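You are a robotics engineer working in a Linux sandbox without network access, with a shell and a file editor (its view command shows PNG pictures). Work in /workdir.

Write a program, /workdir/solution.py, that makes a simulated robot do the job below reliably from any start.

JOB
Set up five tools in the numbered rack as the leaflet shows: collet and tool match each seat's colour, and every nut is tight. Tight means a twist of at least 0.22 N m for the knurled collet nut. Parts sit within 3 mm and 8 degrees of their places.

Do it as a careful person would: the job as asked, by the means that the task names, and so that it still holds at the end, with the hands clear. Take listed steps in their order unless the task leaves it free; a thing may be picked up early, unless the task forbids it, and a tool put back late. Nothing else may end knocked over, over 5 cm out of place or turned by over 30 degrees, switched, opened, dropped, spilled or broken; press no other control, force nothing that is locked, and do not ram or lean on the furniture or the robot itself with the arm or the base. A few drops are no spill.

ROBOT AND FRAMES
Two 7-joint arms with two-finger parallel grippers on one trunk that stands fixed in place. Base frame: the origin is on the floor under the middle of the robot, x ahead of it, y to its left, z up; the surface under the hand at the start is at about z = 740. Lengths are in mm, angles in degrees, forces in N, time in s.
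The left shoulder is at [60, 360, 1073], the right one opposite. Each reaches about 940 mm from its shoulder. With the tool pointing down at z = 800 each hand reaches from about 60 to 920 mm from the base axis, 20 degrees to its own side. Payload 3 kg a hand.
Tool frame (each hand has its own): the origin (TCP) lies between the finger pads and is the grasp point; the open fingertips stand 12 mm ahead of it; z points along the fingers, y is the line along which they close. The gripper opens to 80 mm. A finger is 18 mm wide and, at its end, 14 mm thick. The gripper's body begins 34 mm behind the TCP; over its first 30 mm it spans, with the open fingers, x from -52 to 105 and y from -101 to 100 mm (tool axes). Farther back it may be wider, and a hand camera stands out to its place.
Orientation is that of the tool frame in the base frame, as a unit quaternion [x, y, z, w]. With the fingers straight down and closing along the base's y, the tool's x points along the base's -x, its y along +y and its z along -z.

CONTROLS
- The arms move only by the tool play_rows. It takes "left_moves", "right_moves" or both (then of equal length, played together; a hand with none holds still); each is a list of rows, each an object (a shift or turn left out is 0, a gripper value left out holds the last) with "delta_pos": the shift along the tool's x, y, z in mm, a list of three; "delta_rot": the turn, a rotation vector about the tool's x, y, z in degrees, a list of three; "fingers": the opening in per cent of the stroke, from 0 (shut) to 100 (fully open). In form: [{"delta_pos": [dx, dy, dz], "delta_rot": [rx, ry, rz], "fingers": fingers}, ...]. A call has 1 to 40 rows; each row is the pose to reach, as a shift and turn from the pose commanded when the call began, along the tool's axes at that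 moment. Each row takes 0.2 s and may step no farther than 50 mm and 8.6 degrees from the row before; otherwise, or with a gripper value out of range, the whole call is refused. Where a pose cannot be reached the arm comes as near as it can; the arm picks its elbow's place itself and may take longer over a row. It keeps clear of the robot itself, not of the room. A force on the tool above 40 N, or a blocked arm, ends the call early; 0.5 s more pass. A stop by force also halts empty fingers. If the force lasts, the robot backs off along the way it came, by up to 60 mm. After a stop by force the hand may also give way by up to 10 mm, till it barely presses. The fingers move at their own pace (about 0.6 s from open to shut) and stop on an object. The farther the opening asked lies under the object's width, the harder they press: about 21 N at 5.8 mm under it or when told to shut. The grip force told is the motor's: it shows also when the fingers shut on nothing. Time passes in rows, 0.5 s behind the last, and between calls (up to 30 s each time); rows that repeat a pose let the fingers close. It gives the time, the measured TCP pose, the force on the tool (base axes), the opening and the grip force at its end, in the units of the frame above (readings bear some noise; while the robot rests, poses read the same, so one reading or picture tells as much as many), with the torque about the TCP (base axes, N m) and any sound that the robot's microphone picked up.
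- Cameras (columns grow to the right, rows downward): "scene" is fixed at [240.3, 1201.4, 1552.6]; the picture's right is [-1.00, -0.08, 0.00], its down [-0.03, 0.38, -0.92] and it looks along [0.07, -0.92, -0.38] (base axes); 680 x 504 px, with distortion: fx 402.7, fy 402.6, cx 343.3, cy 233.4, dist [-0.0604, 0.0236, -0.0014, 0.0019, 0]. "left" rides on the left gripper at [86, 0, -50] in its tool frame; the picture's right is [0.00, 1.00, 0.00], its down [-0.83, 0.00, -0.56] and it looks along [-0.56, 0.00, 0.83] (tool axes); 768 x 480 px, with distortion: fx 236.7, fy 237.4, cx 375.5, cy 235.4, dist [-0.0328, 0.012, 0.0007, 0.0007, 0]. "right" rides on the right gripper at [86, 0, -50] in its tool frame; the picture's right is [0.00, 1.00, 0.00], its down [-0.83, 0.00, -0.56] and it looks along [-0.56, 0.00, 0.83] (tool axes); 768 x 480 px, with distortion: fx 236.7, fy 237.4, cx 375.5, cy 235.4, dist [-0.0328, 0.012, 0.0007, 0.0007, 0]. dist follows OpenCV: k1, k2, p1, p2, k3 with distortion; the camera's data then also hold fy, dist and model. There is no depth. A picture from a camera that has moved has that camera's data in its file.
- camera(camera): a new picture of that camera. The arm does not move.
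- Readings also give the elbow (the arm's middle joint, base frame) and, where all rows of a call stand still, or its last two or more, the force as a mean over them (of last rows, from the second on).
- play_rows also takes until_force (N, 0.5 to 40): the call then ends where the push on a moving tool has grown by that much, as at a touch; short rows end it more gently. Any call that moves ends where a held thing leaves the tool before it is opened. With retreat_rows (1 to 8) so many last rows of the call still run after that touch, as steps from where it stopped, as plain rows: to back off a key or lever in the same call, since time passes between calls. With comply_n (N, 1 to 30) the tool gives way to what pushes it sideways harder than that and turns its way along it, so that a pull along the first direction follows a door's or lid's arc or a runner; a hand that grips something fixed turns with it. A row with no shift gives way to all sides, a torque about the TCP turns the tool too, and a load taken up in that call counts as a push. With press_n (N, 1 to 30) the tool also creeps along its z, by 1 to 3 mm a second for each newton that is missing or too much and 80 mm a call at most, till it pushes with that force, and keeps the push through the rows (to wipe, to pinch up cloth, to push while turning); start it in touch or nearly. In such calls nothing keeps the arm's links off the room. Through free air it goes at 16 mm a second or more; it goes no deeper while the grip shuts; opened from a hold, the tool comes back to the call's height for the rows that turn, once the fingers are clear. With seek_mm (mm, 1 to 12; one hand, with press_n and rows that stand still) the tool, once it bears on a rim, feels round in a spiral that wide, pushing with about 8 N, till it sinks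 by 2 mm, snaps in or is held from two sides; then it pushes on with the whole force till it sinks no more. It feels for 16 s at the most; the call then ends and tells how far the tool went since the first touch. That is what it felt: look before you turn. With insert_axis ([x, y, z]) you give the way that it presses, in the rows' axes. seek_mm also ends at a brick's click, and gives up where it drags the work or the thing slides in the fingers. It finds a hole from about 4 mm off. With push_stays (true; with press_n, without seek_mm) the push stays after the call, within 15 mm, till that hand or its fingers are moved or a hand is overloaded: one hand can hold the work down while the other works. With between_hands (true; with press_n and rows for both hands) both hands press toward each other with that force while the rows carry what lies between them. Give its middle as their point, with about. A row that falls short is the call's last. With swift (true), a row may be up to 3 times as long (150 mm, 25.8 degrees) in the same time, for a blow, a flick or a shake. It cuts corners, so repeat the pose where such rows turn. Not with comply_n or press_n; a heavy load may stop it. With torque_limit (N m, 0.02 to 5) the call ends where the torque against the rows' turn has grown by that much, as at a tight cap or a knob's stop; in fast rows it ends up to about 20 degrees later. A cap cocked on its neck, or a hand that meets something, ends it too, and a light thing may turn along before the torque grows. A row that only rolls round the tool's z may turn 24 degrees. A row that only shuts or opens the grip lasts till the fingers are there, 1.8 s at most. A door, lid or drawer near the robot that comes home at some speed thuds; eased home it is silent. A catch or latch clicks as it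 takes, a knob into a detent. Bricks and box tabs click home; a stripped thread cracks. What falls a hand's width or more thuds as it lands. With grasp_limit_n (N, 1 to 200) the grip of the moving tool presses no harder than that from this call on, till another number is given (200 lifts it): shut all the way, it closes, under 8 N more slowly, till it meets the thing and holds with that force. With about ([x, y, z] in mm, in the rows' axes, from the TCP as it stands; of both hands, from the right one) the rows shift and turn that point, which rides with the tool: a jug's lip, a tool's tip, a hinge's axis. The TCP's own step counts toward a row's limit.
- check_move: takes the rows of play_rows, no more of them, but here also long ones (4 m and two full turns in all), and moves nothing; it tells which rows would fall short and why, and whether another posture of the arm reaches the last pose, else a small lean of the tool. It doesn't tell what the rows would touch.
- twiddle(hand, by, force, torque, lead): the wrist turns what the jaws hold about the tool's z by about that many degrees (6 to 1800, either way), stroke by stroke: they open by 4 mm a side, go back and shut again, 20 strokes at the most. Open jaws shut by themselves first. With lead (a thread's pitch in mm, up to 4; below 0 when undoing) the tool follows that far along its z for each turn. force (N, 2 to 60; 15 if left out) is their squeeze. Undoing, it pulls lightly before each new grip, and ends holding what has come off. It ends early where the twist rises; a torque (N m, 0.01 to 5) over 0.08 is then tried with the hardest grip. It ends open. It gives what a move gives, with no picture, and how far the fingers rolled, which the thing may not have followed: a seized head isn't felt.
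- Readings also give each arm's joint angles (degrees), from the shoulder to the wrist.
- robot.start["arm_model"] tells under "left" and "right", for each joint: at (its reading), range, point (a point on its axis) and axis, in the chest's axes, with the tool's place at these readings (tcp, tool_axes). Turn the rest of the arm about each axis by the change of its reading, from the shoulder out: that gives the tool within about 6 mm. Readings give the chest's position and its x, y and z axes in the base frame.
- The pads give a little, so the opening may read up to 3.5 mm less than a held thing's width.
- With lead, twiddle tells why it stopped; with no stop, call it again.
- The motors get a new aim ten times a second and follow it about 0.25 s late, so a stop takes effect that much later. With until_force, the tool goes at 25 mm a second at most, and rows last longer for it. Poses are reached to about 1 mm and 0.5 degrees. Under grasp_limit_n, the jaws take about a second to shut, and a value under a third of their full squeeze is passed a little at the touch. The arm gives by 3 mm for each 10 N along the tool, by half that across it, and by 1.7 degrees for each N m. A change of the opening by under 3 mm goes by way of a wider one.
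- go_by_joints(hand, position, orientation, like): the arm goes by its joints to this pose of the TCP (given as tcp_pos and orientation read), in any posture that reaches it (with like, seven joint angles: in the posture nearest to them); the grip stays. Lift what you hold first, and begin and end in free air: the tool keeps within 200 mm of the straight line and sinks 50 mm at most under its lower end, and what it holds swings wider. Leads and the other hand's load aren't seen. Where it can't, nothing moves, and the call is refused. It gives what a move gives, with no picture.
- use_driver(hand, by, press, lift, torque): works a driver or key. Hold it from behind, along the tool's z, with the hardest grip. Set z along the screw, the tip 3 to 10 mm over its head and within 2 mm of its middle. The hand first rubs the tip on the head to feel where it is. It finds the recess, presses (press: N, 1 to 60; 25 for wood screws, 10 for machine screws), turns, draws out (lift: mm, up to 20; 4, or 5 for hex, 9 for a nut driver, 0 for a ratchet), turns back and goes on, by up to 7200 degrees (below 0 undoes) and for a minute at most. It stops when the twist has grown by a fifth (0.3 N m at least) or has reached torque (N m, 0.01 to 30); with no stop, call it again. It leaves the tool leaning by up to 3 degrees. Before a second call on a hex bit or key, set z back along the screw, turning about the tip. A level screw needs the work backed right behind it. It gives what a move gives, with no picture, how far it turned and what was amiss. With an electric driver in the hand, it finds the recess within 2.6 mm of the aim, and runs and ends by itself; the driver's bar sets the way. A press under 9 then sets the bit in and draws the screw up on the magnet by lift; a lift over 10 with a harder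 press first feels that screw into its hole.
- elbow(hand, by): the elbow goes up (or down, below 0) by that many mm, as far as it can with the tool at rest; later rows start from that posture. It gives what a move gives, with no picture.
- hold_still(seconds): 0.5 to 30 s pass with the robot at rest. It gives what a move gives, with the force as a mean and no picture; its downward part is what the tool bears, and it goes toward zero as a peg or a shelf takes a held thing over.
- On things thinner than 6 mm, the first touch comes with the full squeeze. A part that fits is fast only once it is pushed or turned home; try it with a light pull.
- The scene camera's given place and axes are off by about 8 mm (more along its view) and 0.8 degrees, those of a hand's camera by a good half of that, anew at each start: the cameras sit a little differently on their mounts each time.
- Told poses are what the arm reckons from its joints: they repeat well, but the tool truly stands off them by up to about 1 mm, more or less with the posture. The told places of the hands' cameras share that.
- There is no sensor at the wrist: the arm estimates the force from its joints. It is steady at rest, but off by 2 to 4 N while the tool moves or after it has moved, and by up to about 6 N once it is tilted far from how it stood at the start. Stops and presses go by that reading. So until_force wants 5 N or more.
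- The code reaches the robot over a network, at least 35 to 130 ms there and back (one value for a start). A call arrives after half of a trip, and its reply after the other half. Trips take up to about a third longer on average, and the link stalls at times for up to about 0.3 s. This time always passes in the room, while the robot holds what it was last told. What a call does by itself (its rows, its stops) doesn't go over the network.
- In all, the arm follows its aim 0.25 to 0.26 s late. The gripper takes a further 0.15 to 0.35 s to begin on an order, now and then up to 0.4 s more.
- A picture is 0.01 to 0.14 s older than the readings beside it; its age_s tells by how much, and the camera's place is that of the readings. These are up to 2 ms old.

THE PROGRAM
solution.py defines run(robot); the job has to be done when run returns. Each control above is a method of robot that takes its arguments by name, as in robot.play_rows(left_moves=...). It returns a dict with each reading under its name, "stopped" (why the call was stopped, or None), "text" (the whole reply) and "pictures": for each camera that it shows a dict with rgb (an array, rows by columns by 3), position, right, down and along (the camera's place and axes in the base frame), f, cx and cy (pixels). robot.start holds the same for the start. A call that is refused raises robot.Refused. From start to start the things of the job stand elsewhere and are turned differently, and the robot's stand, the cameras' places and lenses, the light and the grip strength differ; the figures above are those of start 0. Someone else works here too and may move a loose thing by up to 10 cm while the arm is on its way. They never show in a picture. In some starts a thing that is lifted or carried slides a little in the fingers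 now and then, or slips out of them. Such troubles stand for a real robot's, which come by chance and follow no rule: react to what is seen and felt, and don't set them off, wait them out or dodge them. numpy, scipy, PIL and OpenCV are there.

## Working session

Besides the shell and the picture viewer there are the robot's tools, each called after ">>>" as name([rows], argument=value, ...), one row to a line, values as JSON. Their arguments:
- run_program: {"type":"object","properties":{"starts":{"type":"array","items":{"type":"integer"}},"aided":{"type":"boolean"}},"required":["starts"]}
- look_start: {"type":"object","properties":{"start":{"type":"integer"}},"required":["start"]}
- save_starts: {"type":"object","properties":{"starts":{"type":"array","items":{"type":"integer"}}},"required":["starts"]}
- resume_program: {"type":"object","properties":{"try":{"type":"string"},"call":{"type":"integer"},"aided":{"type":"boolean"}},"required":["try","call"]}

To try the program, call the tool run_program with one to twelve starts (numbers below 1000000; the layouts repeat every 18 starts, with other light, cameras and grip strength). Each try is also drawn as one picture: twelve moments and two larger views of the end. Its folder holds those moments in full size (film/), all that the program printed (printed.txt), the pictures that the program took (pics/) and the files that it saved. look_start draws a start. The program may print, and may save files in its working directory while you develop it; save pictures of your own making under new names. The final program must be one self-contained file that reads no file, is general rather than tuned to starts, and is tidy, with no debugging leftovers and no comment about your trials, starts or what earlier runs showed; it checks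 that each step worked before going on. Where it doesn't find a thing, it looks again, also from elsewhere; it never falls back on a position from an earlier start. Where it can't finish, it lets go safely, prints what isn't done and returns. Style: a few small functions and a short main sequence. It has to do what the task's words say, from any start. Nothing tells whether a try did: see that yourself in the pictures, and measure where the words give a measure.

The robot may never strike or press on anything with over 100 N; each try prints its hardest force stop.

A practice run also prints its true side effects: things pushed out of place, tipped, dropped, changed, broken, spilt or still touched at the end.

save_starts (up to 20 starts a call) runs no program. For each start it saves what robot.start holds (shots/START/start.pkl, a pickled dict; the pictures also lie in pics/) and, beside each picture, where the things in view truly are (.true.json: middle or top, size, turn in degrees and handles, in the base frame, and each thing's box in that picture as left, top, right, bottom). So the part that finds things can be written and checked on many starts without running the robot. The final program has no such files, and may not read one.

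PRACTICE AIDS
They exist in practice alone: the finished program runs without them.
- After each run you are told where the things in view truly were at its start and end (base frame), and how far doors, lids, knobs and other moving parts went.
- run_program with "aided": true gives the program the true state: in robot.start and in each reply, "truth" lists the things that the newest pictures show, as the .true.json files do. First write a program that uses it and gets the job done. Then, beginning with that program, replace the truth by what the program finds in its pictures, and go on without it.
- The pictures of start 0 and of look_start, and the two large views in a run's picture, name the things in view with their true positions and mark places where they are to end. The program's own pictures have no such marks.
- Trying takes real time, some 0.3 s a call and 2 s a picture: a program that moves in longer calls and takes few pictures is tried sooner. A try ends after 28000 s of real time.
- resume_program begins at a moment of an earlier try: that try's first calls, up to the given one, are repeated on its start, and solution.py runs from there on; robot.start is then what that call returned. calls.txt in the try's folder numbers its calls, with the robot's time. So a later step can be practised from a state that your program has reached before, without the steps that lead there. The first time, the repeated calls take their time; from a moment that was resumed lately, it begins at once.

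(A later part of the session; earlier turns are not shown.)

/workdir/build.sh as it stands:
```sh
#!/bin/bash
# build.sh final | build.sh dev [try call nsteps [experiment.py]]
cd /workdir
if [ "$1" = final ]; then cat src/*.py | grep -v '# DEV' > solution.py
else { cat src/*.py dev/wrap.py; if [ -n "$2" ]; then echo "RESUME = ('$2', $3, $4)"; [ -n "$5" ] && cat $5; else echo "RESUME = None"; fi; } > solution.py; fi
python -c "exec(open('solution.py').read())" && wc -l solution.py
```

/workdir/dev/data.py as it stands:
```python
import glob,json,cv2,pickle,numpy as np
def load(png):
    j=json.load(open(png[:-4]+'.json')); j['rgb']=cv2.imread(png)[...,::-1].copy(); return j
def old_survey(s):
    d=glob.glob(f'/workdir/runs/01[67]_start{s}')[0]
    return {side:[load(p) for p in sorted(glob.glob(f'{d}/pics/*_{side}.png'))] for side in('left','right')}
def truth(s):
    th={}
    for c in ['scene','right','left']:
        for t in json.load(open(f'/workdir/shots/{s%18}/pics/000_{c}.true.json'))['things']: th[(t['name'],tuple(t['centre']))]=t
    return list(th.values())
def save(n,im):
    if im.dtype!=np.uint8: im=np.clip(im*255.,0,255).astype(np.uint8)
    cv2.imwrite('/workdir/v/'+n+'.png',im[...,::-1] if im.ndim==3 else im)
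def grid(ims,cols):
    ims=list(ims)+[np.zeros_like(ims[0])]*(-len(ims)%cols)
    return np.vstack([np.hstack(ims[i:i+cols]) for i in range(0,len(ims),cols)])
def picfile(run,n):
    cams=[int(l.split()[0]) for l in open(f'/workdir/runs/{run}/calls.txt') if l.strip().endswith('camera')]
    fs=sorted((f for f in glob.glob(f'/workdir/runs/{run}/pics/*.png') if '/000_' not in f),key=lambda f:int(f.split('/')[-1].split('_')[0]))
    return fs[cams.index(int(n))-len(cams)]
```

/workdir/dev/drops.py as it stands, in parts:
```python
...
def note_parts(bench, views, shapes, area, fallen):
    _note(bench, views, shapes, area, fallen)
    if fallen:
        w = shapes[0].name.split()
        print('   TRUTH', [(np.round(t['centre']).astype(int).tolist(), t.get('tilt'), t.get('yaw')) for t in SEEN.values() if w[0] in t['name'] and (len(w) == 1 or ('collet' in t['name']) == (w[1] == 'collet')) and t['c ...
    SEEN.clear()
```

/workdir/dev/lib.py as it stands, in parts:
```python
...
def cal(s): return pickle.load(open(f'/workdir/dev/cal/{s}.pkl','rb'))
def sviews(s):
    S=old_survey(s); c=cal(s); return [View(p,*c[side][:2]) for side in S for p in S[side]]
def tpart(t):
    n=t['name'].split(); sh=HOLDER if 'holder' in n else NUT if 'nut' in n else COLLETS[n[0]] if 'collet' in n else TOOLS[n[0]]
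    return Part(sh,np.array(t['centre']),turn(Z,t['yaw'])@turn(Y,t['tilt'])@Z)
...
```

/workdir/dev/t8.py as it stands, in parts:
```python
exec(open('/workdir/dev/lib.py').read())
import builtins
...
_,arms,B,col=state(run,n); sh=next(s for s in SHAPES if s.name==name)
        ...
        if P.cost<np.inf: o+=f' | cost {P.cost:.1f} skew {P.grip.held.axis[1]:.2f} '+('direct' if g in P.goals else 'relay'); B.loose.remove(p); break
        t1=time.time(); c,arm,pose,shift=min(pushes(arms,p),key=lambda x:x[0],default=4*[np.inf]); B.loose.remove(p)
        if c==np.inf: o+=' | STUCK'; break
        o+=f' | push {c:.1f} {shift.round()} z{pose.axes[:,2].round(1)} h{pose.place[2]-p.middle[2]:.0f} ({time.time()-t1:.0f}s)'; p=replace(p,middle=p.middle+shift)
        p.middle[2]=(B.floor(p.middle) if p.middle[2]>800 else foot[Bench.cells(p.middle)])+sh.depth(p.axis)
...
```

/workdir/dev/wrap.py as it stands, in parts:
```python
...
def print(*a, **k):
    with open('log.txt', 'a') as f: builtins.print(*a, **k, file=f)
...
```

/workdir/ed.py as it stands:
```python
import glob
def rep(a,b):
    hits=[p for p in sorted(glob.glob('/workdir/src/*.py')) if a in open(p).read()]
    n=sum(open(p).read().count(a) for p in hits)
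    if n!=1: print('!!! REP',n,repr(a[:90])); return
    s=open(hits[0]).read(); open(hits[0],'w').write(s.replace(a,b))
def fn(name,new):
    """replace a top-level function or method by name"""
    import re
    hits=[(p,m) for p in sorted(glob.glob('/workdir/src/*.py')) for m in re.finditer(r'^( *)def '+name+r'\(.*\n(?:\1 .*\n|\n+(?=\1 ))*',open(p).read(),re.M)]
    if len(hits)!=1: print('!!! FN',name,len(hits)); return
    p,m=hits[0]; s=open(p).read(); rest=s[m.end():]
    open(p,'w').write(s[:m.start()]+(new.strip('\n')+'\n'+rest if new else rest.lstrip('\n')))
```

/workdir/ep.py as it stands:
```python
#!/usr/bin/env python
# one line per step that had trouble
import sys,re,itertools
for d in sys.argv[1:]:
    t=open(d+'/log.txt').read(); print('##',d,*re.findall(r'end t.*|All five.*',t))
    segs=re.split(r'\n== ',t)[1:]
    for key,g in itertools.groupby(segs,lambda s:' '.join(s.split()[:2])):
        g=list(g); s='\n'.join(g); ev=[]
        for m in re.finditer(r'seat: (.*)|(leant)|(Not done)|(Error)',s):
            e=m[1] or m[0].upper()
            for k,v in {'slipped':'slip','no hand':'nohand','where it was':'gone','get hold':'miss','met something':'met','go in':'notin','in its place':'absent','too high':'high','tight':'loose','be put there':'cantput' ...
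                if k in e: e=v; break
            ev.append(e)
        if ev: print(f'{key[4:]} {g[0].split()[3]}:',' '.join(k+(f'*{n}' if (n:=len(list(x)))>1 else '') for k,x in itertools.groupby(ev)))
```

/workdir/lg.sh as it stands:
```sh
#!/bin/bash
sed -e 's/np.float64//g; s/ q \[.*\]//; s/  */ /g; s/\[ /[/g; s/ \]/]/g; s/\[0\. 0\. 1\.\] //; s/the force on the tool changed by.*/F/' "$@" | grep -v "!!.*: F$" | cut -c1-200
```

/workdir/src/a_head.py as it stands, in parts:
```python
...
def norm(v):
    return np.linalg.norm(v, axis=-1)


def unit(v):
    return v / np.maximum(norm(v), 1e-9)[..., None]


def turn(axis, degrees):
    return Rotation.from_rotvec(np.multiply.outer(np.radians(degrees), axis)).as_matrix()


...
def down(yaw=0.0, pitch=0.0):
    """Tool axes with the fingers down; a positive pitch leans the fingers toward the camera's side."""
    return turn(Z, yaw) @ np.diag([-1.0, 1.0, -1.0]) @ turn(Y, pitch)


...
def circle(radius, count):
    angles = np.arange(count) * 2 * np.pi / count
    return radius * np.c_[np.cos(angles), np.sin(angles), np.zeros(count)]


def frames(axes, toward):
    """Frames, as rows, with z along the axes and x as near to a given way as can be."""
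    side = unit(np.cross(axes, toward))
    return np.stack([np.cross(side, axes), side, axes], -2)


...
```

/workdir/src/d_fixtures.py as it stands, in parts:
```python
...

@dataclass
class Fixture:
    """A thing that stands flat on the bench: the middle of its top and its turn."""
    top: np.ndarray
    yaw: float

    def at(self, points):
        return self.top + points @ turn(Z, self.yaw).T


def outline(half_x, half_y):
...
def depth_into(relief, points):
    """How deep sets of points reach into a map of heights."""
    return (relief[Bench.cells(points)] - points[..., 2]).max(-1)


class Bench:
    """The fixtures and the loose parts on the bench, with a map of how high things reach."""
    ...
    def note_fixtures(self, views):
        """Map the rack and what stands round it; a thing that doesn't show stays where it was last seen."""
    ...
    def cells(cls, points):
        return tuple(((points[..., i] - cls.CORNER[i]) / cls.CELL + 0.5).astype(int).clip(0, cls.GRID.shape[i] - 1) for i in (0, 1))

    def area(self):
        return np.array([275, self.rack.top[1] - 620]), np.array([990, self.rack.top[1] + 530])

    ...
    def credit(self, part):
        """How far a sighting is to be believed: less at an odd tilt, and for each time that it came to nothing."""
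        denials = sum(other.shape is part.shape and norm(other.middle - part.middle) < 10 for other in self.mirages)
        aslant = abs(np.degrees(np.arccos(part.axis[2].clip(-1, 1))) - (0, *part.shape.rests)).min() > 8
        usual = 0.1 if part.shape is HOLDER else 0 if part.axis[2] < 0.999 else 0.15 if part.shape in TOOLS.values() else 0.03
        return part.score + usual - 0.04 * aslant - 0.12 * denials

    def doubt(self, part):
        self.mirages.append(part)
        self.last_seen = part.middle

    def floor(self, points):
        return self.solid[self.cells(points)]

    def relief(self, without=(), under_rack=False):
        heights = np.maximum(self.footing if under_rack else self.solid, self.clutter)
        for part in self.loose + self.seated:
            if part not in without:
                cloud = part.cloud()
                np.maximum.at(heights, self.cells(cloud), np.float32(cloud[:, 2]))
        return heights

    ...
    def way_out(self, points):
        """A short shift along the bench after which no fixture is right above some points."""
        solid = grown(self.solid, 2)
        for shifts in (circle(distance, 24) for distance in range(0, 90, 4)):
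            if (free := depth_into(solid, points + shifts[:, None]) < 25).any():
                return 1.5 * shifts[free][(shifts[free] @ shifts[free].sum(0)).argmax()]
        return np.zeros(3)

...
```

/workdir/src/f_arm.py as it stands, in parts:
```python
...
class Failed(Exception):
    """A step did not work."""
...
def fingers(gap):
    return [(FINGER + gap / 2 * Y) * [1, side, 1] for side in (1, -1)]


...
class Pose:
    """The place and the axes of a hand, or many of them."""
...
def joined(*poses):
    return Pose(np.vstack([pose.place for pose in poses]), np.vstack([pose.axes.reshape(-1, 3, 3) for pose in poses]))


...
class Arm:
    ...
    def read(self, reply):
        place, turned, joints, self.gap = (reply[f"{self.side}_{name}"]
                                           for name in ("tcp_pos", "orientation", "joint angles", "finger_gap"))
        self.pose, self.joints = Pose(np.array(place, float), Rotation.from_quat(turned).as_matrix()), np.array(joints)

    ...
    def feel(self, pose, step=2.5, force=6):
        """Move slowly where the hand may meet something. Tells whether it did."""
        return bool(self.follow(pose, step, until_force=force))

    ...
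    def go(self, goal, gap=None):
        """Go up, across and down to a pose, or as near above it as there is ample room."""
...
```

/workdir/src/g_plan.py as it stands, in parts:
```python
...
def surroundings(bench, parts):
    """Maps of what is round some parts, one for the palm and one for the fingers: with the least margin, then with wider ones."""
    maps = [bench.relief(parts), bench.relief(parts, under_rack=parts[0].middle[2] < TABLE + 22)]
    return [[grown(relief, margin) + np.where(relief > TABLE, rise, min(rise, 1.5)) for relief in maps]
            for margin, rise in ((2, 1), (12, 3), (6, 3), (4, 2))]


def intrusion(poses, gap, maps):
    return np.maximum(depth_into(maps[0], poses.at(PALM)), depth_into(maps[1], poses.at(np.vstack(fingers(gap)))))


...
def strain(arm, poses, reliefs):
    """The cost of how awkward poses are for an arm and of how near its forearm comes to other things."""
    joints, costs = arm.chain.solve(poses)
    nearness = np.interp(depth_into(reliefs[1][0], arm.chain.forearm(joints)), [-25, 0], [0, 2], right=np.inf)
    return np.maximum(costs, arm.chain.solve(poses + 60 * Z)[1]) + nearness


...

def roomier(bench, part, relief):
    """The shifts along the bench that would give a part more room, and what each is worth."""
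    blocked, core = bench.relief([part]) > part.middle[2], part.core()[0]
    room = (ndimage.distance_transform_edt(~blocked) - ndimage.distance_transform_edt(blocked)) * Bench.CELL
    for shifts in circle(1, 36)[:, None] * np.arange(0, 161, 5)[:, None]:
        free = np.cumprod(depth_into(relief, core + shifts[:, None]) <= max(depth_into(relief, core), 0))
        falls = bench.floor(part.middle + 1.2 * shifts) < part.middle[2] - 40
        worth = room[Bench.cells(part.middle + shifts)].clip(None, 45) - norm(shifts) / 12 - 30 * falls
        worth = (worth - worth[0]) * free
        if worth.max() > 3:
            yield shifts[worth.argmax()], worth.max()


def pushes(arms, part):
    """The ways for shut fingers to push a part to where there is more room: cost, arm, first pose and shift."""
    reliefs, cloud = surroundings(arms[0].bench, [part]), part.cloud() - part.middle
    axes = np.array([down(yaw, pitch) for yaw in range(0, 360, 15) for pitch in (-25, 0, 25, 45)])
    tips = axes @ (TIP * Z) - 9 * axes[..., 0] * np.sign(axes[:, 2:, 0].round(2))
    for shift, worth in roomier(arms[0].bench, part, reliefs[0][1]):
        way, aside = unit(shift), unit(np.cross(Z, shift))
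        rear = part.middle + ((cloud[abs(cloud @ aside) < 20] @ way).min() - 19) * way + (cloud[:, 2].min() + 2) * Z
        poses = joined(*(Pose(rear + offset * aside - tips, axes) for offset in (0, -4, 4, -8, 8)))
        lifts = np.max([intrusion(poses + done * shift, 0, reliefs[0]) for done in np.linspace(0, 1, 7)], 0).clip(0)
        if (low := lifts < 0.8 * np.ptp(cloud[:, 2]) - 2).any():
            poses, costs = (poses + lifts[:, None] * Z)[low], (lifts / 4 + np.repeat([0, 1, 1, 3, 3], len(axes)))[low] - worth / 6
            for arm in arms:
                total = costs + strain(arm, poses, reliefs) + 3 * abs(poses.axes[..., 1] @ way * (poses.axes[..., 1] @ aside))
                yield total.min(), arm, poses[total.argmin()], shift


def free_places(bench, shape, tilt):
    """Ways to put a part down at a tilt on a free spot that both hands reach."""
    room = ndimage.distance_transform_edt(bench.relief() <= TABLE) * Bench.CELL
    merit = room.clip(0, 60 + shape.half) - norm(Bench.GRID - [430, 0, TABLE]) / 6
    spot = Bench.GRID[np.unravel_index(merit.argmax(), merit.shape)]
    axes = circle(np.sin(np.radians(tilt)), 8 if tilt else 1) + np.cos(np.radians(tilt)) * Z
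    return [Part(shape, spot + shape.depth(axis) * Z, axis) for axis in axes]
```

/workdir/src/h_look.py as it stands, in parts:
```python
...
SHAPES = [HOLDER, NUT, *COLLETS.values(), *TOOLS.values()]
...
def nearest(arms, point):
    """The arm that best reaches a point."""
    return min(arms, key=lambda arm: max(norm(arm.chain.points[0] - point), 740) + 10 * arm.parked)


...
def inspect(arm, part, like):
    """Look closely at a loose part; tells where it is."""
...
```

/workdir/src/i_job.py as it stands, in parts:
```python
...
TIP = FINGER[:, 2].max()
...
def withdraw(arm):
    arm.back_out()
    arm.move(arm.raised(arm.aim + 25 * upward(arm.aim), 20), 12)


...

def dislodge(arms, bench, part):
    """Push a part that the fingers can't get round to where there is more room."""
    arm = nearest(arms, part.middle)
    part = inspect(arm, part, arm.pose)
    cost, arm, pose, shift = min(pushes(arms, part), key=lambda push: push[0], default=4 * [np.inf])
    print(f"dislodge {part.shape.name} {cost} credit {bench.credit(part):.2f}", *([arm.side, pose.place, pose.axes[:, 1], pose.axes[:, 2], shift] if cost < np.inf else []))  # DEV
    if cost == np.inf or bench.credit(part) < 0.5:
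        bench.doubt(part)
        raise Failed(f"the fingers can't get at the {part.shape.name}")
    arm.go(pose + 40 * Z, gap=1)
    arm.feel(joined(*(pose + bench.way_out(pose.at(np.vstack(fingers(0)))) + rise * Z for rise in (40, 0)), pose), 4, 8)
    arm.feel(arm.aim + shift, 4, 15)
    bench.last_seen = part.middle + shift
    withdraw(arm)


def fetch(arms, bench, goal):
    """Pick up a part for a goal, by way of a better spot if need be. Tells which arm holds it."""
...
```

```bash
cd /workdir/dev; export OMP_NUM_THREADS=1 OPENBLAS_NUM_THREADS=1; (timeout 560 python t8.py 027_start57 603 "green collet" 1 24 > /tmp/a.txt 2>&1 &) ; timeout 560 python t8.py 027_start57 1228 "blue tool" 1 20 > /tmp/b.txt 2>&1; sleep 5; cat /tmp/a.txt; echo; cat /tmp/b.txt
```

```text
[  67. -181.  -63.] [ 1.  -0.2  0.1] | cost 7.1 skew 0.00 direct 0s
[-34.  54.   9.] [ 0.5 -0.9  0.1] | cost 9.6 skew -0.87 relay 6s
[ -58. -226.  -63.] [-0.4  0.9  0.1] | cost 9.8 skew 0.97 relay 7s
[ 25. 224. -63.] [ 1.  -0.1  0.1] | STUCK 10s
[30. 45.  9.] [0.8 0.6 0.1] | cost 11.7 skew 0.87 relay 5s
[138. 208. -63.] [-0.3 -0.9  0.1] | cost 10.3 skew -0.26 relay 5s
[ -33. -161.   16.] [-0. -0. -1.] | cost 11.0 skew 0.00 relay 6s
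[-25. 179.  16.] [0. 0. 1.] | cost 0.6 skew 0.00 direct 1s
[-54. 239. -63.] [ 0.5 -0.9  0.1] | cost 8.9 skew 0.87 relay 6s
[ 33. 210. -63.] [0.2 1.  0.1] | STUCK 13s
[  29. -127.    9.] [-0.4  0.9  0.1] | push 0.3 [-5. 14.  0.] z[ 0.  0. -1.] h5 (3s) | cost 12.6 skew 0.50 relay 17s
[ 71. 215. -56.] [0. 0. 1.] | STUCK 11s
[190. 255. -56.] [0. 0. 1.] | cost 2.5 skew 0.00 direct 1s
[-33. 100.  16.] [ 0.  0. -1.] | cost 7.9 skew 0.00 relay 6s
[  35. -348.  -63.] [ 0.1 -1.   0.1] | cost 5.6 skew 0.00 direct 1s
[-32. 136.   9.] [-0.4  0.9  0.1] | cost 5.6 skew -1.00 relay 6s
[ -67. -266.  -63.] [-0.3 -1.   0.1] | cost 10.9 skew 1.00 relay 6s
[ 33. 119.   9.] [ 0.9 -0.4  0.1] | cost 7.0 skew 0.00 direct 1s
[ 182. -339.  -63.] [ 1.  -0.2  0.1] | cost 5.5 skew 0.97 relay 6s
[ 108. -207.  -63.] [-1.   0.1  0.1] | cost 8.2 skew -1.00 relay 4s
[ 183. -208.  -63.] [-0.2  1.   0.1] | cost 6.1 skew 0.00 relay 6s
[ 171. -341.  -63.] [ 0.  -1.   0.1] | cost 3.9 skew 0.00 relay 4s
[-68. 173. -63.] [0.3 1.  0.1] | cost 7.7 skew -1.00 relay 5s
[ -27. -172.   16.] [0. 0. 1.] | cost 0.6 skew 0.00 direct 1s

[-34.  54.   4.] [-0.2 -1.   0. ] | cost 7.6 skew 1.00 relay 5s
[-72. 154. -68.] [0.5 0.9 0. ] | cost 7.8 skew -0.71 relay 6s
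[188. 232. -68.] [ 0.3 -1.   0. ] | cost 4.4 skew -0.26 relay 5s
[155. 223. -68.] [1.  0.1 0. ] | STUCK 12s
[-25. 179.   4.] [1. 0. 0.] | cost 4.0 skew -0.26 relay 6s
[  20. -178.    4.] [0.5 0.9 0. ] | cost 5.7 skew 1.00 relay 7s
[-28. 151.   4.] [ 0. -1.  0.] | cost 7.4 skew 1.00 relay 5s
[177. 220. -68.] [-0.8 -0.5  0. ] | cost 5.5 skew -1.00 relay 6s
[ -33. -168.    4.] [ 0.7 -0.7  0. ] | cost 5.6 skew -1.00 relay 6s
[ 24. 175.   4.] [ 0.5 -0.9  0. ] | cost 5.0 skew -1.00 relay 7s
[-27.   7.   4.] [-0.  1.  0.] | cost 8.3 skew -1.00 relay 5s
[-13. 179.   4.] [-1.  -0.1  0. ] | cost 5.2 skew 1.00 relay 6s
[-85. 178. -68.] [ 1.  -0.2  0. ] | cost 6.7 skew 0.00 relay 4s
[191.  80. -68.] [-1.  -0.3  0. ] | cost 6.6 skew 0.00 direct 0s
[198.  77. -68.] [0.9 0.4 0. ] | cost 5.5 skew 0.00 relay 4s
[-33. 136.   4.] [-0.5  0.9  0. ] | cost 7.8 skew 0.71 relay 5s
[122. 188. -68.] [-0.4 -0.9  0. ] | STUCK 8s
[198.  42. -68.] [-0.8  0.6  0. ] | cost 3.8 skew 0.26 relay 7s
[-28. -53.   4.] [0.2 1.  0. ] | push 2.0 [ 0. 10.  0.] z[ 0.  0. -1.] h11 (2s) | STUCK 26s
[ 119. -211.  -68.] [-1.   0.2  0. ] | STUCK 10s
```

```bash
cd /workdir; cat > /tmp/e.py <<'EOF'
from ed import *
fn('roomier','''
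def roomier(bench, part, relief):
    """For each way in which a part can slide to where there is more room: shifts along it, and what each is worth."""
    heights, core = np.float32(bench.relief([part]) - part.middle[2]), part.core()[0]
    crowd = cv2.GaussianBlur(heights.clip(0, 8) * 3, None, 6) + cv2.GaussianBlur(heights.clip(0, 50) / 2, None, 25)
    for shifts in circle(1, 36)[:, None] * np.arange(0, 181, 6)[:, None]:
        free = np.cumprod(depth_into(relief, core + shifts[:, None]) <= max(depth_into(relief, core), 0))
        falls = bench.floor(part.middle + 1.2 * shifts) < part.middle[2] - 40
        worth = -crowd[Bench.cells(core + shifts[:, None])].mean(1) - norm(shifts) / 80 - 6 * falls
        worth = (worth - worth[0]) * free
        if worth.max() > 1:
            yield shifts[:worth.argmax() + 1], worth[:worth.argmax() + 1]
''')
fn('pushes','''
def pushes(arms, part):
    """The ways to push a part to where there is more room, with shut fingers or with one of the open ones."""
    reliefs, cloud = surroundings(arms[0].bench, [part]), part.cloud() - part.middle
    for (shifts, worths), side in itertools.product(roomier(arms[0].bench, part, reliefs[0][1]), (0, 1, -1)):
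        way, aside, gap = unit(shifts[-1]), unit(np.cross(Z, shifts[-1])), 80 * abs(side)
        rear = part.middle + ((cloud[abs(cloud @ aside) < 20] @ way).min() - 18) * way + (cloud[:, 2].min() + 2) * Z
        axes = np.array([frames(Z, way).T @ down(yaw + swing, pitch) @ turn(X, 15 * side) for yaw in range(0, 360, 90)
                         for swing in (-20, 0, 20) for pitch in (-25, 0, 25, 45, 60)])
        tips = axes @ [0, 47 * side, TIP] - 9 * axes[..., 0] * np.sign(axes[:, 2:, 0].round(2))
        poses = joined(*(Pose(rear + offset * aside - tips, axes) for offset in (0, -4, 4, -8, 8)))
        costs = np.repeat([0, 0.5, 0.5, 2, 2], len(axes)) + 3 * abs(poses.axes[..., 1] @ way * (poses.axes[..., 1] @ aside))
        lifts, best, reach = np.zeros(len(costs)), np.zeros(len(costs)), np.zeros((len(costs), 3))
        for shift, worth in zip(shifts, worths):
            low = lifts < 0.75 * np.ptp(cloud[:, 2]) - 2
            lifts[low] = np.maximum(lifts[low], intrusion(poses[low] + shift, gap, reliefs[0]))
            better = (lifts < 0.75 * np.ptp(cloud[:, 2]) - 2) & (worth - lifts / 5 > best)
            best[better], reach[better] = worth - lifts[better] / 5, shift + lifts[better, None] * Z
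        poses, costs, reach = (poses + reach * Z)[best > 0.5], (costs - best)[best > 0.5], reach[best > 0.5]
        for arm in arms if len(costs) else []:
            total = costs + strain(arm, poses, reliefs) + abs(side) / 2
            yield Push(total.min(), arm, poses[total.argmin()], gap, reach[total.argmin()] * [1, 1, 0])
''')
rep('''def roomier(bench''','''@dataclass
class Push:
    cost: float
    arm: Arm
    pose: Pose
    gap: float
    shift: np.ndarray


def roomier(bench''')
fn('dislodge','''
def dislodge(arms, bench, part):
    """Push a part that the fingers can't get round to where there is more room."""
    arm = nearest(arms, part.middle)
    part = inspect(arm, part, arm.pose)
    push = min((push for push in pushes(arms, part) if push.cost < np.inf), key=lambda push: push.cost, default=None)
    print(f"dislodge {part.shape.name} credit {bench.credit(part):.2f}", *([push.cost, push.arm.side, push.gap, push.pose.place, push.pose.axes[:, 1], push.pose.axes[:, 2], push.shift] if push else []))  # DEV
    if not push or bench.credit(part) < 0.5:
        bench.doubt(part)
        raise Failed(f"the fingers can't get at the {part.shape.name}")
    arm, entry = push.arm, push.pose + bench.way_out(push.pose.at(np.vstack(fingers(push.gap))))
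    arm.go(entry + 40 * Z, push.gap + 1)
    arm.feel(joined(entry + 40 * Z, entry, push.pose), 4, 8)
    arm.feel(arm.aim + push.shift, 4, 15)
    bench.last_seen = part.middle + push.shift
    withdraw(arm)
''')
EOF
PYTHONPATH=. python /tmp/e.py; cd dev; sed -i 's/c,arm,pose,shift=min(pushes(arms,p),key=lambda x:x\[0\],default=4\*\[np.inf\])/c,arm,pose,gap,shift=min((tuple(q.__dict__.values()) for q in pushes(arms,p)),key=lambda x:x[0],default=5*[np.inf])/; s/push {c:.1f}/push {c:.1f} g{gap}/' t8.py; python - <<'EOF'
import numpy as np
from scipy.spatial.transform import Rotation as R
# which finger is lower
A=np.diag([-1.,1,-1])@R.from_rotvec([np.radians(15),0,0]).as_matrix(); print(A@[0,47,12],A@[0,-47,12])
EOF
export OMP_NUM_THREADS=1 OPENBLAS_NUM_THREADS=1; (timeout 560 python t8.py 027_start57 603 "green collet" 1 40 > /tmp/a.txt 2>&1 &) ; timeout 560 python t8.py 027_start57 1228 "blue tool" 1 36 > /tmp/b.txt 2>&1; sleep 15; grep -E "push|STUCK|Error|line" /tmp/a.txt /tmp/b.txt; wc -l /tmp/a.txt /tmp/b.txt
```

```text
[  0.          42.29268529 -23.75560504] [  0.         -48.50434238   0.5733852 ]
/tmp/a.txt:[ 25. 224. -63.] [ 1.  -0.1  0.1] | STUCK 9s
/tmp/a.txt:[ 33. 210. -63.] [0.2 1.  0.1] | STUCK 8s
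/tmp/a.txt:[  29. -127.    9.] [-0.4  0.9  0.1] | push 0.9 g0 [ 0. 12.  0.] z[ 0.  0. -1.] h5 (1s) | STUCK 16s
/tmp/a.txt:[ 71. 215. -56.] [0. 0. 1.] | STUCK 8s
/tmp/a.txt:[-42. 209. -56.] [ 0. -0. -1.] | STUCK 8s
/tmp/a.txt:[ 60. 200. -63.] [-0.1  1.   0.1] | STUCK 8s
/tmp/a.txt:[ 66. 212. -63.] [-0.9  0.5  0.1] | STUCK 8s
/tmp/b.txt:[155. 223. -68.] [1.  0.1 0. ] | STUCK 10s
/tmp/b.txt:[122. 188. -68.] [-0.4 -0.9  0. ] | STUCK 9s
/tmp/b.txt:[-28. -53.   4.] [0.2 1.  0. ] | STUCK 9s
/tmp/b.txt:[ 119. -211.  -68.] [-1.   0.2  0. ] | push -0.2 g80 [59. 10.  0.] z[ 0.2  0.4 -0.9] h24 (1s) | STUCK 16s
/tmp/b.txt:[ 82. 159. -68.] [ 1.  -0.3  0. ] | STUCK 9s
/tmp/b.txt:[ 132. -195.  -68.] [0.8 0.6 0. ] | push -1.7 g0 [30.  5.  0.] z[-0.1  0.4 -0.9] h13 (1s) | cost 5.8 skew 0.50 relay 13s
  40 /tmp/a.txt
  36 /tmp/b.txt
  76 total
```

```bash
cd /workdir/dev; cat > t_det.py <<'EOF'
exec(open('/workdir/dev/lib.py').read())
import builtins
P_=builtins.print; print=lambda *a,**k:0
for s in map(int,sys.argv[1:]):
    V=sviews(s); T=[tpart(t) for t in truth(s)]; t0=time.time(); B=Bench(); B.rack=cal(s)['left'][2]; B.note_fixtures(V); t1=time.time()
    note_parts(B,V,SHAPES,B.area(),False)
    o=f'{s}: missed '+str([(p.shape.name,p.middle[:2]) for p in T if not any(f.shape is p.shape and norm(p.middle-f.middle)<8 for f in B.loose)])
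    o+=' extra '+str([(p.shape.name,p.middle[:2].round(),round(p.score,2)) for p in B.loose if not any(f.shape is p.shape and norm(p.middle-f.middle)<8 for f in T)])
    o+=' min '+' '.join(f'{k} {min([p.score for p in B.loose if k in p.shape.name] or [0]):.2f}' for k in('holder','collet','tool','nut'))
    P_(o.replace('array','').replace('np.float64',''),len(B.loose),bool(B.block),bool(B.leaflet),f'{t1-t0:.0f}s {time.time()-t1:.0f}s',flush=True)
EOF
export OMP_NUM_THREADS=1 OPENBLAS_NUM_THREADS=1; (python t_det.py 0 1 2 3 4 5 6 7 8 > /tmp/a.txt 2>&1 &) ; python t_det.py 9 10 11 12 13 14 15 16 17 > /tmp/b.txt 2>&1; sleep 8; cat /tmp/a.txt /tmp/b.txt
```

```text
0: missed [] extra [('nut', ([ 638., -278.]), (0.7)), ('nut', ([ 535., -206.]), (0.66)), ('nut', ([502., -17.]), (0.65)), ('nut', ([779.,  37.]), (0.61))] min holder 0.58 collet 0.60 tool 0.52 nut 0.61 20 True True 4s 12s
1: missed [] extra [('nut', ([ 467., -128.]), (0.76)), ('nut', ([ 483., -407.]), (0.73)), ('nut', ([ 423., -334.]), (0.72)), ('nut', ([ 906., -347.]), (0.63))] min holder 0.71 collet 0.74 tool 0.58 nut 0.63 20 True True 4s 9s
2: missed [] extra [('nut', ([ 392., -435.]), (0.75)), ('nut', ([ 492., -238.]), (0.73)), ('nut', ([ 348., -370.]), (0.73)), ('nut', ([ 522., -550.]), (0.71))] min holder 0.62 collet 0.80 tool 0.62 nut 0.68 20 True True 4s 9s
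3: missed [] extra [('nut', ([ 406., -226.]), (0.72)), ('nut', ([ 716., -212.]), (0.66)), ('nut', ([ 698., -445.]), (0.65)), ('nut', ([ 781., -431.]), (0.62))] min holder 0.70 collet 0.72 tool 0.54 nut 0.62 20 True True 4s 9s
4: missed [('yellow tool', ([ 607., -251.]))] extra [('nut', ([ 714., -399.]), (0.71)), ('nut', ([737., -10.]), (0.69)), ('nut', ([752., -92.]), (0.68)), ('nut', ([ 859., -315.]), (0.65)), ('yellow tool', ([ 674., -249.]), (0.4))] min holder 0.71 collet 0.73 tool 0.40 nut 0.63 20 True True 4s 9s
5: missed [] extra [('nut', ([ 506., -286.]), (0.72)), ('nut', ([ 786., -473.]), (0.68)), ('nut', ([ 878., -328.]), (0.66)), ('nut', ([ 930., -415.]), (0.63))] min holder 0.73 collet 0.80 tool 0.50 nut 0.63 20 True True 4s 9s
6: missed [] extra [('nut', ([438., -78.]), (0.65)), ('green collet', ([694.,  13.]), (0.57)), ('nut', ([772.,  20.]), (0.56))] min holder 0.66 collet 0.57 tool 0.44 nut 0.56 19 True True 4s 8s
7: missed [] extra [('nut', ([ 609., -326.]), (0.73)), ('nut', ([ 452., -201.]), (0.73)), ('nut', ([415., -71.]), (0.67)), ('nut', ([ 902., -193.]), (0.62))] min holder 0.70 collet 0.70 tool 0.49 nut 0.55 20 True True 4s 9s
8: missed [] extra [('nut', ([676.,  71.]), (0.71)), ('nut', ([ 640., -271.]), (0.67)), ('nut', ([ 767., -267.]), (0.64)), ('nut', ([ 867., -148.]), (0.64))] min holder 0.61 collet 0.75 tool 0.46 nut 0.64 20 True True 4s 8s
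9: missed [('yellow tool', ([ 607., -251.]))] extra [('nut', ([ 535., -317.]), (0.73)), ('nut', ([ 561., -452.]), (0.66)), ('nut', ([ 605., -374.]), (0.62)), ('nut', ([ 839., -206.]), (0.61))] min holder 0.73 collet 0.71 tool 0.64 nut 0.58 19 True True 4s 14s
10: missed [] extra [('nut', ([ 375., -155.]), (0.71)), ('nut', ([ 898., -196.]), (0.66)), ('nut', ([ 937., -388.]), (0.63)), ('nut', ([754., -16.]), (0.62))] min holder 0.63 collet 0.68 tool 0.52 nut 0.62 20 True True 4s 9s
11: missed [] extra [('nut', ([ 710., -114.]), (0.74)), ('nut', ([ 590., -408.]), (0.72)), ('nut', ([ 777., -346.]), (0.64)), ('nut', ([ 834., -228.]), (0.63))] min holder 0.58 collet 0.70 tool 0.60 nut 0.63 20 True True 4s 9s
12: missed [] extra [('nut', ([ 406., -289.]), (0.7)), ('nut', ([ 605., -554.]), (0.7)), ('nut', ([ 562., -438.]), (0.69)), ('nut', ([ 793., -489.]), (0.64))] min holder 0.72 collet 0.76 tool 0.50 nut 0.64 20 True True 4s 9s
13: missed [] extra [('nut', ([ 615., -311.]), (0.71)), ('nut', ([426., -58.]), (0.71)), ('nut', ([671., -13.]), (0.68)), ('nut', ([ 828., -307.]), (0.67))] min holder 0.69 collet 0.77 tool 0.49 nut 0.67 20 True True 4s 9s
14: missed [] extra [('nut', ([ 465., -147.]), (0.73)), ('nut', ([ 365., -183.]), (0.73)), ('nut', ([704., -33.]), (0.67)), ('nut', ([ 904., -250.]), (0.64))] min holder 0.71 collet 0.75 tool 0.54 nut 0.64 20 True True 4s 9s
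15: missed [] extra [('nut', ([ 735., -120.]), (0.7)), ('nut', ([721.,  45.]), (0.69)), ('nut', ([ 728., -185.]), (0.68)), ('nut', ([ 427., -104.]), (0.68))] min holder 0.68 collet 0.80 tool 0.45 nut 0.68 20 True True 4s 8s
16: missed [('yellow tool', ([ 607., -151.])), ('green collet', ([ 605., -207.])), ('white collet', ([ 793., -125.])), ('white tool', ([ 559., -151.])), ('nut', ([ 508., -353.]))] extra [('nut', ([ 616., -296.]), (0.65)), ('blue collet', ([557., 591.]), (0.61)), ('nut', ([ 763., -284.]), (0.6)), ('nut', ([ 500., -350.]), (0.6)), ('white collet', ([ 786., -121.]), (0.58)), ('yellow tool', ([ 599., -148.]), (0.43)), ('nut', ([675., -27.]), (0.54))] min holder 0.66 collet 0.58 tool 0.43 nut 0.54 18 True True 4s 9s
17: missed [] extra [('nut', ([720., -28.]), (0.64)), ('nut', ([ 525., -170.]), (0.64)), ('nut', ([ 705., -471.]), (0.62)), ('nut', ([ 777., -380.]), (0.6))] min holder 0.64 collet 0.61 tool 0.48 nut 0.57 20 True True 4s 8s
```

```bash
cd /workdir; for d in runs/0{19,20,25,26,27}_*; do f=$d/log.txt; [ -f $f ] || f=$d/printed.txt; echo -n "$(basename $d):$(grep -c 'slipped out' $f)/$(grep -c DROP $f)  "; done; echo; ./build.sh dev
```

```text
019_start18:0/0  019_start21:3/0  019_start29:1/0  020_start18:1/0  020_start21:2/0  020_start26:4/0  025_start36:0/0  025_start42:1/0  025_start46:5/0  025_start48:0/0  025_start49:0/0  025_start52:0/0  026_start54:2/0  026_start55:0/0  026_start60:0/0  026_start64:0/0  026_start67:2/0  026_start70:0/0  027_start56:0/0  027_start57:16/9  027_start58:10/9  027_start59:10/6  027_start61:9/8  027_start62:10/9  027_start63:7/7  027_start65:7/7  
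1649 solution.py
```

>>> run_program(starts=[54,67,46,57,26,59], aided=true)

```text
start 54: the program ran to its end; ended at 2077 s after 1107 calls; force stops 0; side effects: none; picture: runs/028_start54/film.png
truly, at the start (base frame, mm): tool holder middle [452.0, 386.0, 760.0], turned 91.0 degrees; red collet middle [886.0, -175.0, 756.0], turned -80.0 degrees; red banded ball mill middle [705.0, -151.0, 781.0], turned -90.0 degrees; tool holder middle [474.0, 225.0, 762.0], turned 168.0 degrees; yellow collet middle [833.0, 123.0, 756.0], turned 91.0 degrees; yellow banded spot drill middle [657.0, -151.0, 781.0], turned -90.0 degrees; tool holder middle [773.0, 361.0, 761.0], turned 79.0 degrees; green collet middle [709.0, 10.0, 756.0], turned -137.0 degrees; green banded chamfer mill middle [753.0, -151.0, 781.0], turned -90.0 degrees; tool holder middle [817.0, 317.0, 760.0], turned 13.0 degrees; blue collet middle [533.0, 77.0, 756.0], turned -172.0 degrees; blue banded twist drill middle [801.0, -151.0, 781.0], turned -90.0 degrees; tool holder middle [809.0, 250.0, 762.0], turned -53.0 degrees; white collet middle [714.0, 202.0, 756.0], turned -123.0 degrees; white banded end mill middle [609.0, -151.0, 781.0], turned -90.0 degrees; knurled collet nut middle [622.0, -337.0, 752.0], turned 80.0 degrees
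truly, at the end (base frame, mm): tool holder middle [630.0, 3.0, 807.0], turned 88.0 degrees; red collet middle [630.0, 297.0, 862.0], turned -62.0 degrees; tool holder middle [630.0, 76.0, 807.0], turned 88.0 degrees; tool holder middle [630.0, 150.0, 807.0], turned 88.0 degrees; tool holder middle [630.0, 298.0, 807.0], turned 88.0 degrees; blue banded twist drill middle [630.0, 76.0, 883.0], turned -87.0 degrees; tool holder middle [630.0, 224.0, 807.0], turned -92.0 degrees; white banded end mill middle [630.0, 3.0, 883.0], turned -56.0 degrees; knurled collet nut middle [630.0, 76.0, 870.0], turned 54.0 degrees; knurled collet nut middle [630.0, 3.0, 870.0], turned -67.0 degrees; knurled collet nut middle [630.0, 298.0, 870.0], turned -162.0 degrees; knurled collet nut middle [630.0, 224.0, 870.0], turned 7.0 degrees; knurled collet nut middle [630.0, 150.0, 870.0], turned 145.0 degrees; pillar middle [605.0, 616.0, 772.0], turned -90.0 degrees; pillar middle [605.0, 664.0, 772.0], turned -90.0 degrees; wire guide middle [605.0, 730.0, 761.0], turned -90.0 degrees

start 67: the program ran to its end; ended at 2011 s after 1096 calls; force stops 0; side effects: none; picture: runs/028_start67/film.png
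truly, at the start (base frame, mm): tool holder middle [684.0, 302.0, 760.0], turned 0.0 degrees; red collet middle [722.0, 80.0, 756.0], turned 77.0 degrees; red banded ball mill middle [655.0, -201.0, 781.0], turned -90.0 degrees; tool holder middle [868.0, 418.0, 762.0], turned 44.0 degrees; yellow collet middle [725.0, -60.0, 756.0], turned 134.0 degrees; yellow banded spot drill middle [607.0, -201.0, 781.0], turned -90.0 degrees; tool holder middle [373.0, 350.0, 762.0], turned -9.0 degrees; green collet middle [501.0, 90.0, 756.0], turned 67.0 degrees; green banded chamfer mill middle [703.0, -201.0, 781.0], turned -90.0 degrees; tool holder middle [711.0, 211.0, 762.0], turned -168.0 degrees; blue collet middle [494.0, -16.0, 756.0], turned 130.0 degrees; blue banded twist drill middle [751.0, -201.0, 781.0], turned -90.0 degrees; tool holder middle [483.0, 279.0, 762.0], turned 93.0 degrees; white collet middle [524.0, -224.0, 756.0], turned 159.0 degrees; white banded end mill middle [559.0, -201.0, 781.0], turned -90.0 degrees; knurled collet nut middle [835.0, -211.0, 752.0], turned -95.0 degrees
truly, at the end (base frame, mm): tool holder middle [580.0, 100.0, 807.0], turned -92.0 degrees; tool holder middle [580.0, 174.0, 807.0], turned -92.0 degrees; tool holder middle [580.0, -48.0, 807.0], turned 88.0 degrees; green banded chamfer mill middle [580.0, 100.0, 883.0], turned -89.0 degrees; tool holder middle [580.0, 248.0, 807.0], turned -90.0 degrees; blue banded twist drill middle [580.0, 26.0, 883.0], turned -82.0 degrees; tool holder middle [580.0, 26.0, 807.0], turned 88.0 degrees; white banded end mill middle [580.0, -47.0, 883.0], turned -92.0 degrees; knurled collet nut middle [580.0, -48.0, 870.0], turned 38.0 degrees; knurled collet nut middle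 [777.0, 91.0, 757.0], turned 84.0 degrees; knurled collet nut middle [580.0, 26.0, 870.0], turned -33.0 degrees; knurled collet nut middle [580.0, 100.0, 870.0], turned 152.0 degrees; pillar middle [555.0, 566.0, 772.0], turned -90.0 degrees; pillar middle [555.0, 614.0, 772.0], turned -90.0 degrees; wire guide middle [555.0, 680.0, 761.0], turned -90.0 degrees; wire guide middle [555.0, 740.0, 761.0], turned -90.0 degrees

start 46: the program ran to its end; ended at 1458 s after 728 calls; force stops 1, the hardest at 40 N; side effects: none; picture: runs/028_start46/film.png
truly, at the start (base frame, mm): tool holder middle [669.0, 119.0, 760.0], turned -100.0 degrees; red collet middle [732.0, 139.0, 756.0], turned -55.0 degrees; red banded ball mill middle [655.0, -251.0, 781.0], turned -90.0 degrees; tool holder middle [618.0, 260.0, 802.0], turned -60.0 degrees; yellow collet middle [693.0, -65.0, 756.0], turned 171.0 degrees; yellow banded spot drill middle [607.0, -251.0, 781.0], turned -90.0 degrees; tool holder middle [415.0, 338.0, 762.0], turned 150.0 degrees; green collet middle [790.0, -83.0, 756.0], turned -107.0 degrees; green banded chamfer mill middle [703.0, -251.0, 781.0], turned -90.0 degrees; tool holder middle [384.0, 198.0, 762.0], turned 15.0 degrees; blue collet middle [397.0, 7.0, 756.0], turned 172.0 degrees; blue banded twist drill middle [751.0, -251.0, 781.0], turned -90.0 degrees; tool holder middle [829.0, 438.0, 762.0], turned -43.0 degrees; white collet middle [840.0, -275.0, 756.0], turned -136.0 degrees; white banded end mill middle [559.0, -251.0, 781.0], turned -90.0 degrees; knurled collet nut middle [500.0, -311.0, 752.0], turned -63.0 degrees
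truly, at the end (base frame, mm): tool holder middle [580.0, 50.0, 807.0], turned -92.0 degrees; red banded ball mill middle [580.0, 198.0, 883.0], turned -90.0 degrees; tool holder middle [580.0, 124.0, 807.0], turned -92.0 degrees; tool holder middle [580.0, -24.0, 807.0], turned -92.0 degrees; green banded chamfer mill middle [580.0, 51.0, 883.0], turned -103.0 degrees; tool holder middle [580.0, -98.0, 807.0], turned 88.0 degrees; blue banded twist drill middle [580.0, -23.0, 883.0], turned -92.0 degrees; tool holder middle [580.0, 198.0, 807.0], turned -91.0 degrees; white banded end mill middle [580.0, -98.0, 883.0], turned -91.0 degrees; knurled collet nut middle [580.0, -24.0, 870.0], turned -81.0 degrees; knurled collet nut middle [580.0, -98.0, 870.0], turned -137.0 degrees; knurled collet nut middle [580.0, 124.0, 870.0], turned -130.0 degrees; knurled collet nut middle [580.0, 198.0, 870.0], turned 176.0 degrees; knurled collet nut middle [580.0, 50.0, 870.0], turned 164.0 degrees; pillar middle [555.0, 516.0, 772.0], turned -90.0 degrees; pillar middle [555.0, 564.0, 772.0], turned -90.0 degrees

start 57: the program ran to its end; ended at 2285 s after 1190 calls; force stops 0; side effects: none; picture: runs/028_start57/film.png
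truly, at the start (base frame, mm): tool holder middle [718.0, 85.0, 760.0], turned 161.0 degrees; red collet middle [469.0, -255.0, 756.0], turned 62.0 degrees; red banded ball mill middle [655.0, -351.0, 781.0], turned -90.0 degrees; tool holder middle [404.0, 50.0, 762.0], turned -18.0 degrees; yellow collet middle [664.0, -56.0, 756.0], turned -121.0 degrees; yellow banded spot drill middle [607.0, -351.0, 781.0], turned -90.0 degrees; tool holder middle [465.0, 164.0, 762.0], turned 84.0 degrees; green collet middle [586.0, -424.0, 756.0], turned -14.0 degrees; green banded chamfer mill middle [703.0, -351.0, 781.0], turned -90.0 degrees; tool holder middle [818.0, 245.0, 762.0], turned 51.0 degrees; blue collet middle [680.0, -131.0, 756.0], turned -28.0 degrees; blue banded twist drill middle [751.0, -351.0, 781.0], turned -90.0 degrees; tool holder middle [795.0, 381.0, 762.0], turned 154.0 degrees; white collet middle [472.0, -38.0, 756.0], turned -85.0 degrees; white banded end mill middle [559.0, -351.0, 781.0], turned -90.0 degrees; knurled collet nut middle [490.0, -431.0, 752.0], turned -46.0 degrees
truly, at the end (base frame, mm): tool holder middle [580.0, -124.0, 807.0], turned 88.0 degrees; red banded ball mill middle [580.0, 97.0, 883.0], turned -94.0 degrees; tool holder middle [580.0, -198.0, 807.0], turned -92.0 degrees; yellow banded spot drill middle [580.0, 23.0, 883.0], turned -87.0 degrees; tool holder middle [580.0, -49.0, 807.0], turned 88.0 degrees; green banded chamfer mill middle [580.0, -50.0, 883.0], turned -93.0 degrees; tool holder middle [580.0, 98.0, 807.0], turned 88.0 degrees; blue banded twist drill middle [580.0, -125.0, 883.0], turned -79.0 degrees; tool holder middle [580.0, 24.0, 807.0], turned 88.0 degrees; white banded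 end mill middle [580.0, -198.0, 883.0], turned 171.0 degrees; knurled collet nut middle [580.0, 98.0, 870.0], turned -109.0 degrees; knurled collet nut middle [580.0, 24.0, 870.0], turned 22.0 degrees; knurled collet nut middle [580.0, -198.0, 870.0], turned 123.0 degrees; knurled collet nut middle [580.0, -124.0, 870.0], turned 37.0 degrees; knurled collet nut middle [580.0, -49.0, 870.0], turned 67.0 degrees; pillar middle [555.0, 464.0, 772.0], turned -90.0 degrees

start 26: the program ran to its end; ended at 1397 s after 716 calls; force stops 0; side effects: none; picture: runs/028_start26/film.png
truly, at the start (base frame, mm): tool holder middle [681.0, 339.0, 761.0], turned 100.0 degrees; red collet middle [459.0, 182.0, 756.0], turned 97.0 degrees; red banded ball mill middle [655.0, -151.0, 781.0], turned -90.0 degrees; tool holder middle [462.0, 252.0, 760.0], turned 3.0 degrees; yellow collet middle [635.0, -205.0, 756.0], turned -16.0 degrees; yellow banded spot drill middle [607.0, -151.0, 781.0], turned -90.0 degrees; tool holder middle [855.0, 461.0, 762.0], turned -107.0 degrees; green collet middle [696.0, 229.0, 756.0], turned -93.0 degrees; green banded chamfer mill middle [703.0, -151.0, 781.0], turned -90.0 degrees; tool holder middle [455.0, 376.0, 762.0], turned -1.0 degrees; blue collet middle [382.0, -19.0, 756.0], turned 62.0 degrees; blue banded twist drill middle [751.0, -151.0, 781.0], turned -90.0 degrees; tool holder middle [556.0, 557.0, 762.0], turned 10.0 degrees; white collet middle [485.0, 19.0, 756.0], turned -15.0 degrees; white banded end mill middle [559.0, -151.0, 781.0], turned -90.0 degrees; knurled collet nut middle [730.0, -26.0, 752.0], turned -44.0 degrees
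truly, at the end (base frame, mm): tool holder middle [580.0, 150.0, 807.0], turned -92.0 degrees; red collet middle [580.0, 298.0, 862.0], turned 94.0 degrees; red banded ball mill middle [580.0, 298.0, 883.0], turned -89.0 degrees; tool holder middle [580.0, 2.0, 807.0], turned 88.0 degrees; yellow collet middle [580.0, 225.0, 862.0], turned 13.0 degrees; yellow banded spot drill middle [580.0, 225.0, 883.0], turned -94.0 degrees; tool holder middle [580.0, 225.0, 807.0], turned -92.0 degrees; green banded chamfer mill middle [580.0, 150.0, 883.0], turned -91.0 degrees; tool holder middle [580.0, 76.0, 807.0], turned -91.0 degrees; blue collet middle [580.0, 76.0, 862.0], turned 59.0 degrees; blue banded twist drill middle [580.0, 76.0, 883.0], turned -91.0 degrees; tool holder middle [580.0, 298.0, 807.0], turned -92.0 degrees; white collet middle [580.0, 1.0, 862.0], turned -17.0 degrees; white banded end mill middle [580.0, 1.0, 883.0], turned -92.0 degrees; knurled collet nut middle [580.0, 150.0, 870.0], turned -68.0 degrees; knurled collet nut middle [580.0, 225.0, 870.0], turned 37.0 degrees

start 59: the program ran to its end; ended at 1501 s after 795 calls; force stops 0; side effects: none; picture: runs/028_start59/film.png
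truly, at the start (base frame, mm): tool holder middle [433.0, 207.0, 760.0], turned -93.0 degrees; red collet middle [812.0, -227.0, 756.0], turned 29.0 degrees; red banded ball mill middle [705.0, -351.0, 781.0], turned -90.0 degrees; tool holder middle [658.0, 383.0, 762.0], turned 28.0 degrees; yellow collet middle [513.0, -450.0, 756.0], turned -95.0 degrees; yellow banded spot drill middle [657.0, -351.0, 781.0], turned -90.0 degrees; tool holder middle [769.0, 116.0, 762.0], turned -129.0 degrees; green collet middle [719.0, -13.0, 756.0], turned -14.0 degrees; green banded chamfer mill middle [753.0, -351.0, 781.0], turned -90.0 degrees; tool holder middle [789.0, -88.0, 762.0], turned -158.0 degrees; blue collet middle [774.0, -180.0, 756.0], turned -10.0 degrees; blue banded twist drill middle [801.0, -351.0, 781.0], turned -90.0 degrees; tool holder middle [858.0, 266.0, 762.0], turned -69.0 degrees; white collet middle [727.0, -165.0, 756.0], turned -43.0 degrees; white banded end mill middle [609.0, -351.0, 781.0], turned -90.0 degrees; knurled collet nut middle [635.0, -429.0, 752.0], turned -116.0 degrees
truly, at the end (base frame, mm): tool holder middle [630.0, -199.0, 807.0], turned -92.0 degrees; red collet middle [630.0, 97.0, 862.0], turned -2.0 degrees; red banded ball mill middle [630.0, 97.0, 883.0], turned -91.0 degrees; tool holder middle [630.0, -51.0, 807.0], turned 88.0 degrees; yellow collet middle [630.0, 23.0, 862.0], turned -95.0 degrees; yellow banded spot drill middle [630.0, 23.0, 883.0], turned -90.0 degrees; tool holder middle [630.0, 23.0, 807.0], turned -92.0 degrees; green collet middle [630.0, -51.0, 862.0], turned -13.0 degrees; green banded chamfer mill middle [630.0, -51.0, 883.0], turned -92.0 degrees; tool holder middle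 [630.0, -124.0, 807.0], turned -92.0 degrees; blue collet middle [630.0, -124.0, 862.0], turned -7.0 degrees; blue banded twist drill middle [630.0, -124.0, 883.0], turned -96.0 degrees; tool holder middle [630.0, 98.0, 807.0], turned -92.0 degrees; white collet middle [630.0, -199.0, 862.0], turned -44.0 degrees; white banded end mill middle [630.0, -199.0, 883.0], turned -89.0 degrees; knurled collet nut middle [630.0, -199.0, 870.0], turned -136.0 degrees
```

```bash
cd /workdir; ./ep.py runs/028_*; grep -h "Not done" runs/028_*/log.txt
```

```text
## runs/028_start26 All five tools are set up and their nuts are tight. end t 1397 real 1804 cpu 77
## runs/028_start46 All five tools are set up and their nuts are tight. end t 1458 real 1915 cpu 83
collet yellow 289: slip
tool green 415: slip
## runs/028_start54 All five tools are set up and their nuts are tight. end t 2077 real 2588 cpu 257
holder blue 84: slip
tool white 339: slip
nut blue 534: gone*2 slip
nut red 786: gone*7
## runs/028_start57 All five tools are set up and their nuts are tight. end t 2285 real 2808 cpu 284
holder yellow 173: gone
tool white 376: absent gone the right arm finds no way gone*5
nut white 912: slip
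## runs/028_start59 All five tools are set up and their nuts are tight. end t 1501 real 1965 cpu 97
holder green 131: slip
holder yellow 199: slip
collet red 371: slip
nut blue 580: miss
## runs/028_start67 end t 2011 real 2410 cpu 277
holder green 128: slip
nut red 666: slip the fingers can't get at the nut gone*3 the fingers can't get at the nut*2 gone the fingers can't get at the nut*2 NOT DONE
Not done: the fingers can't get at the nut. Still to fit: 1 x nut
```

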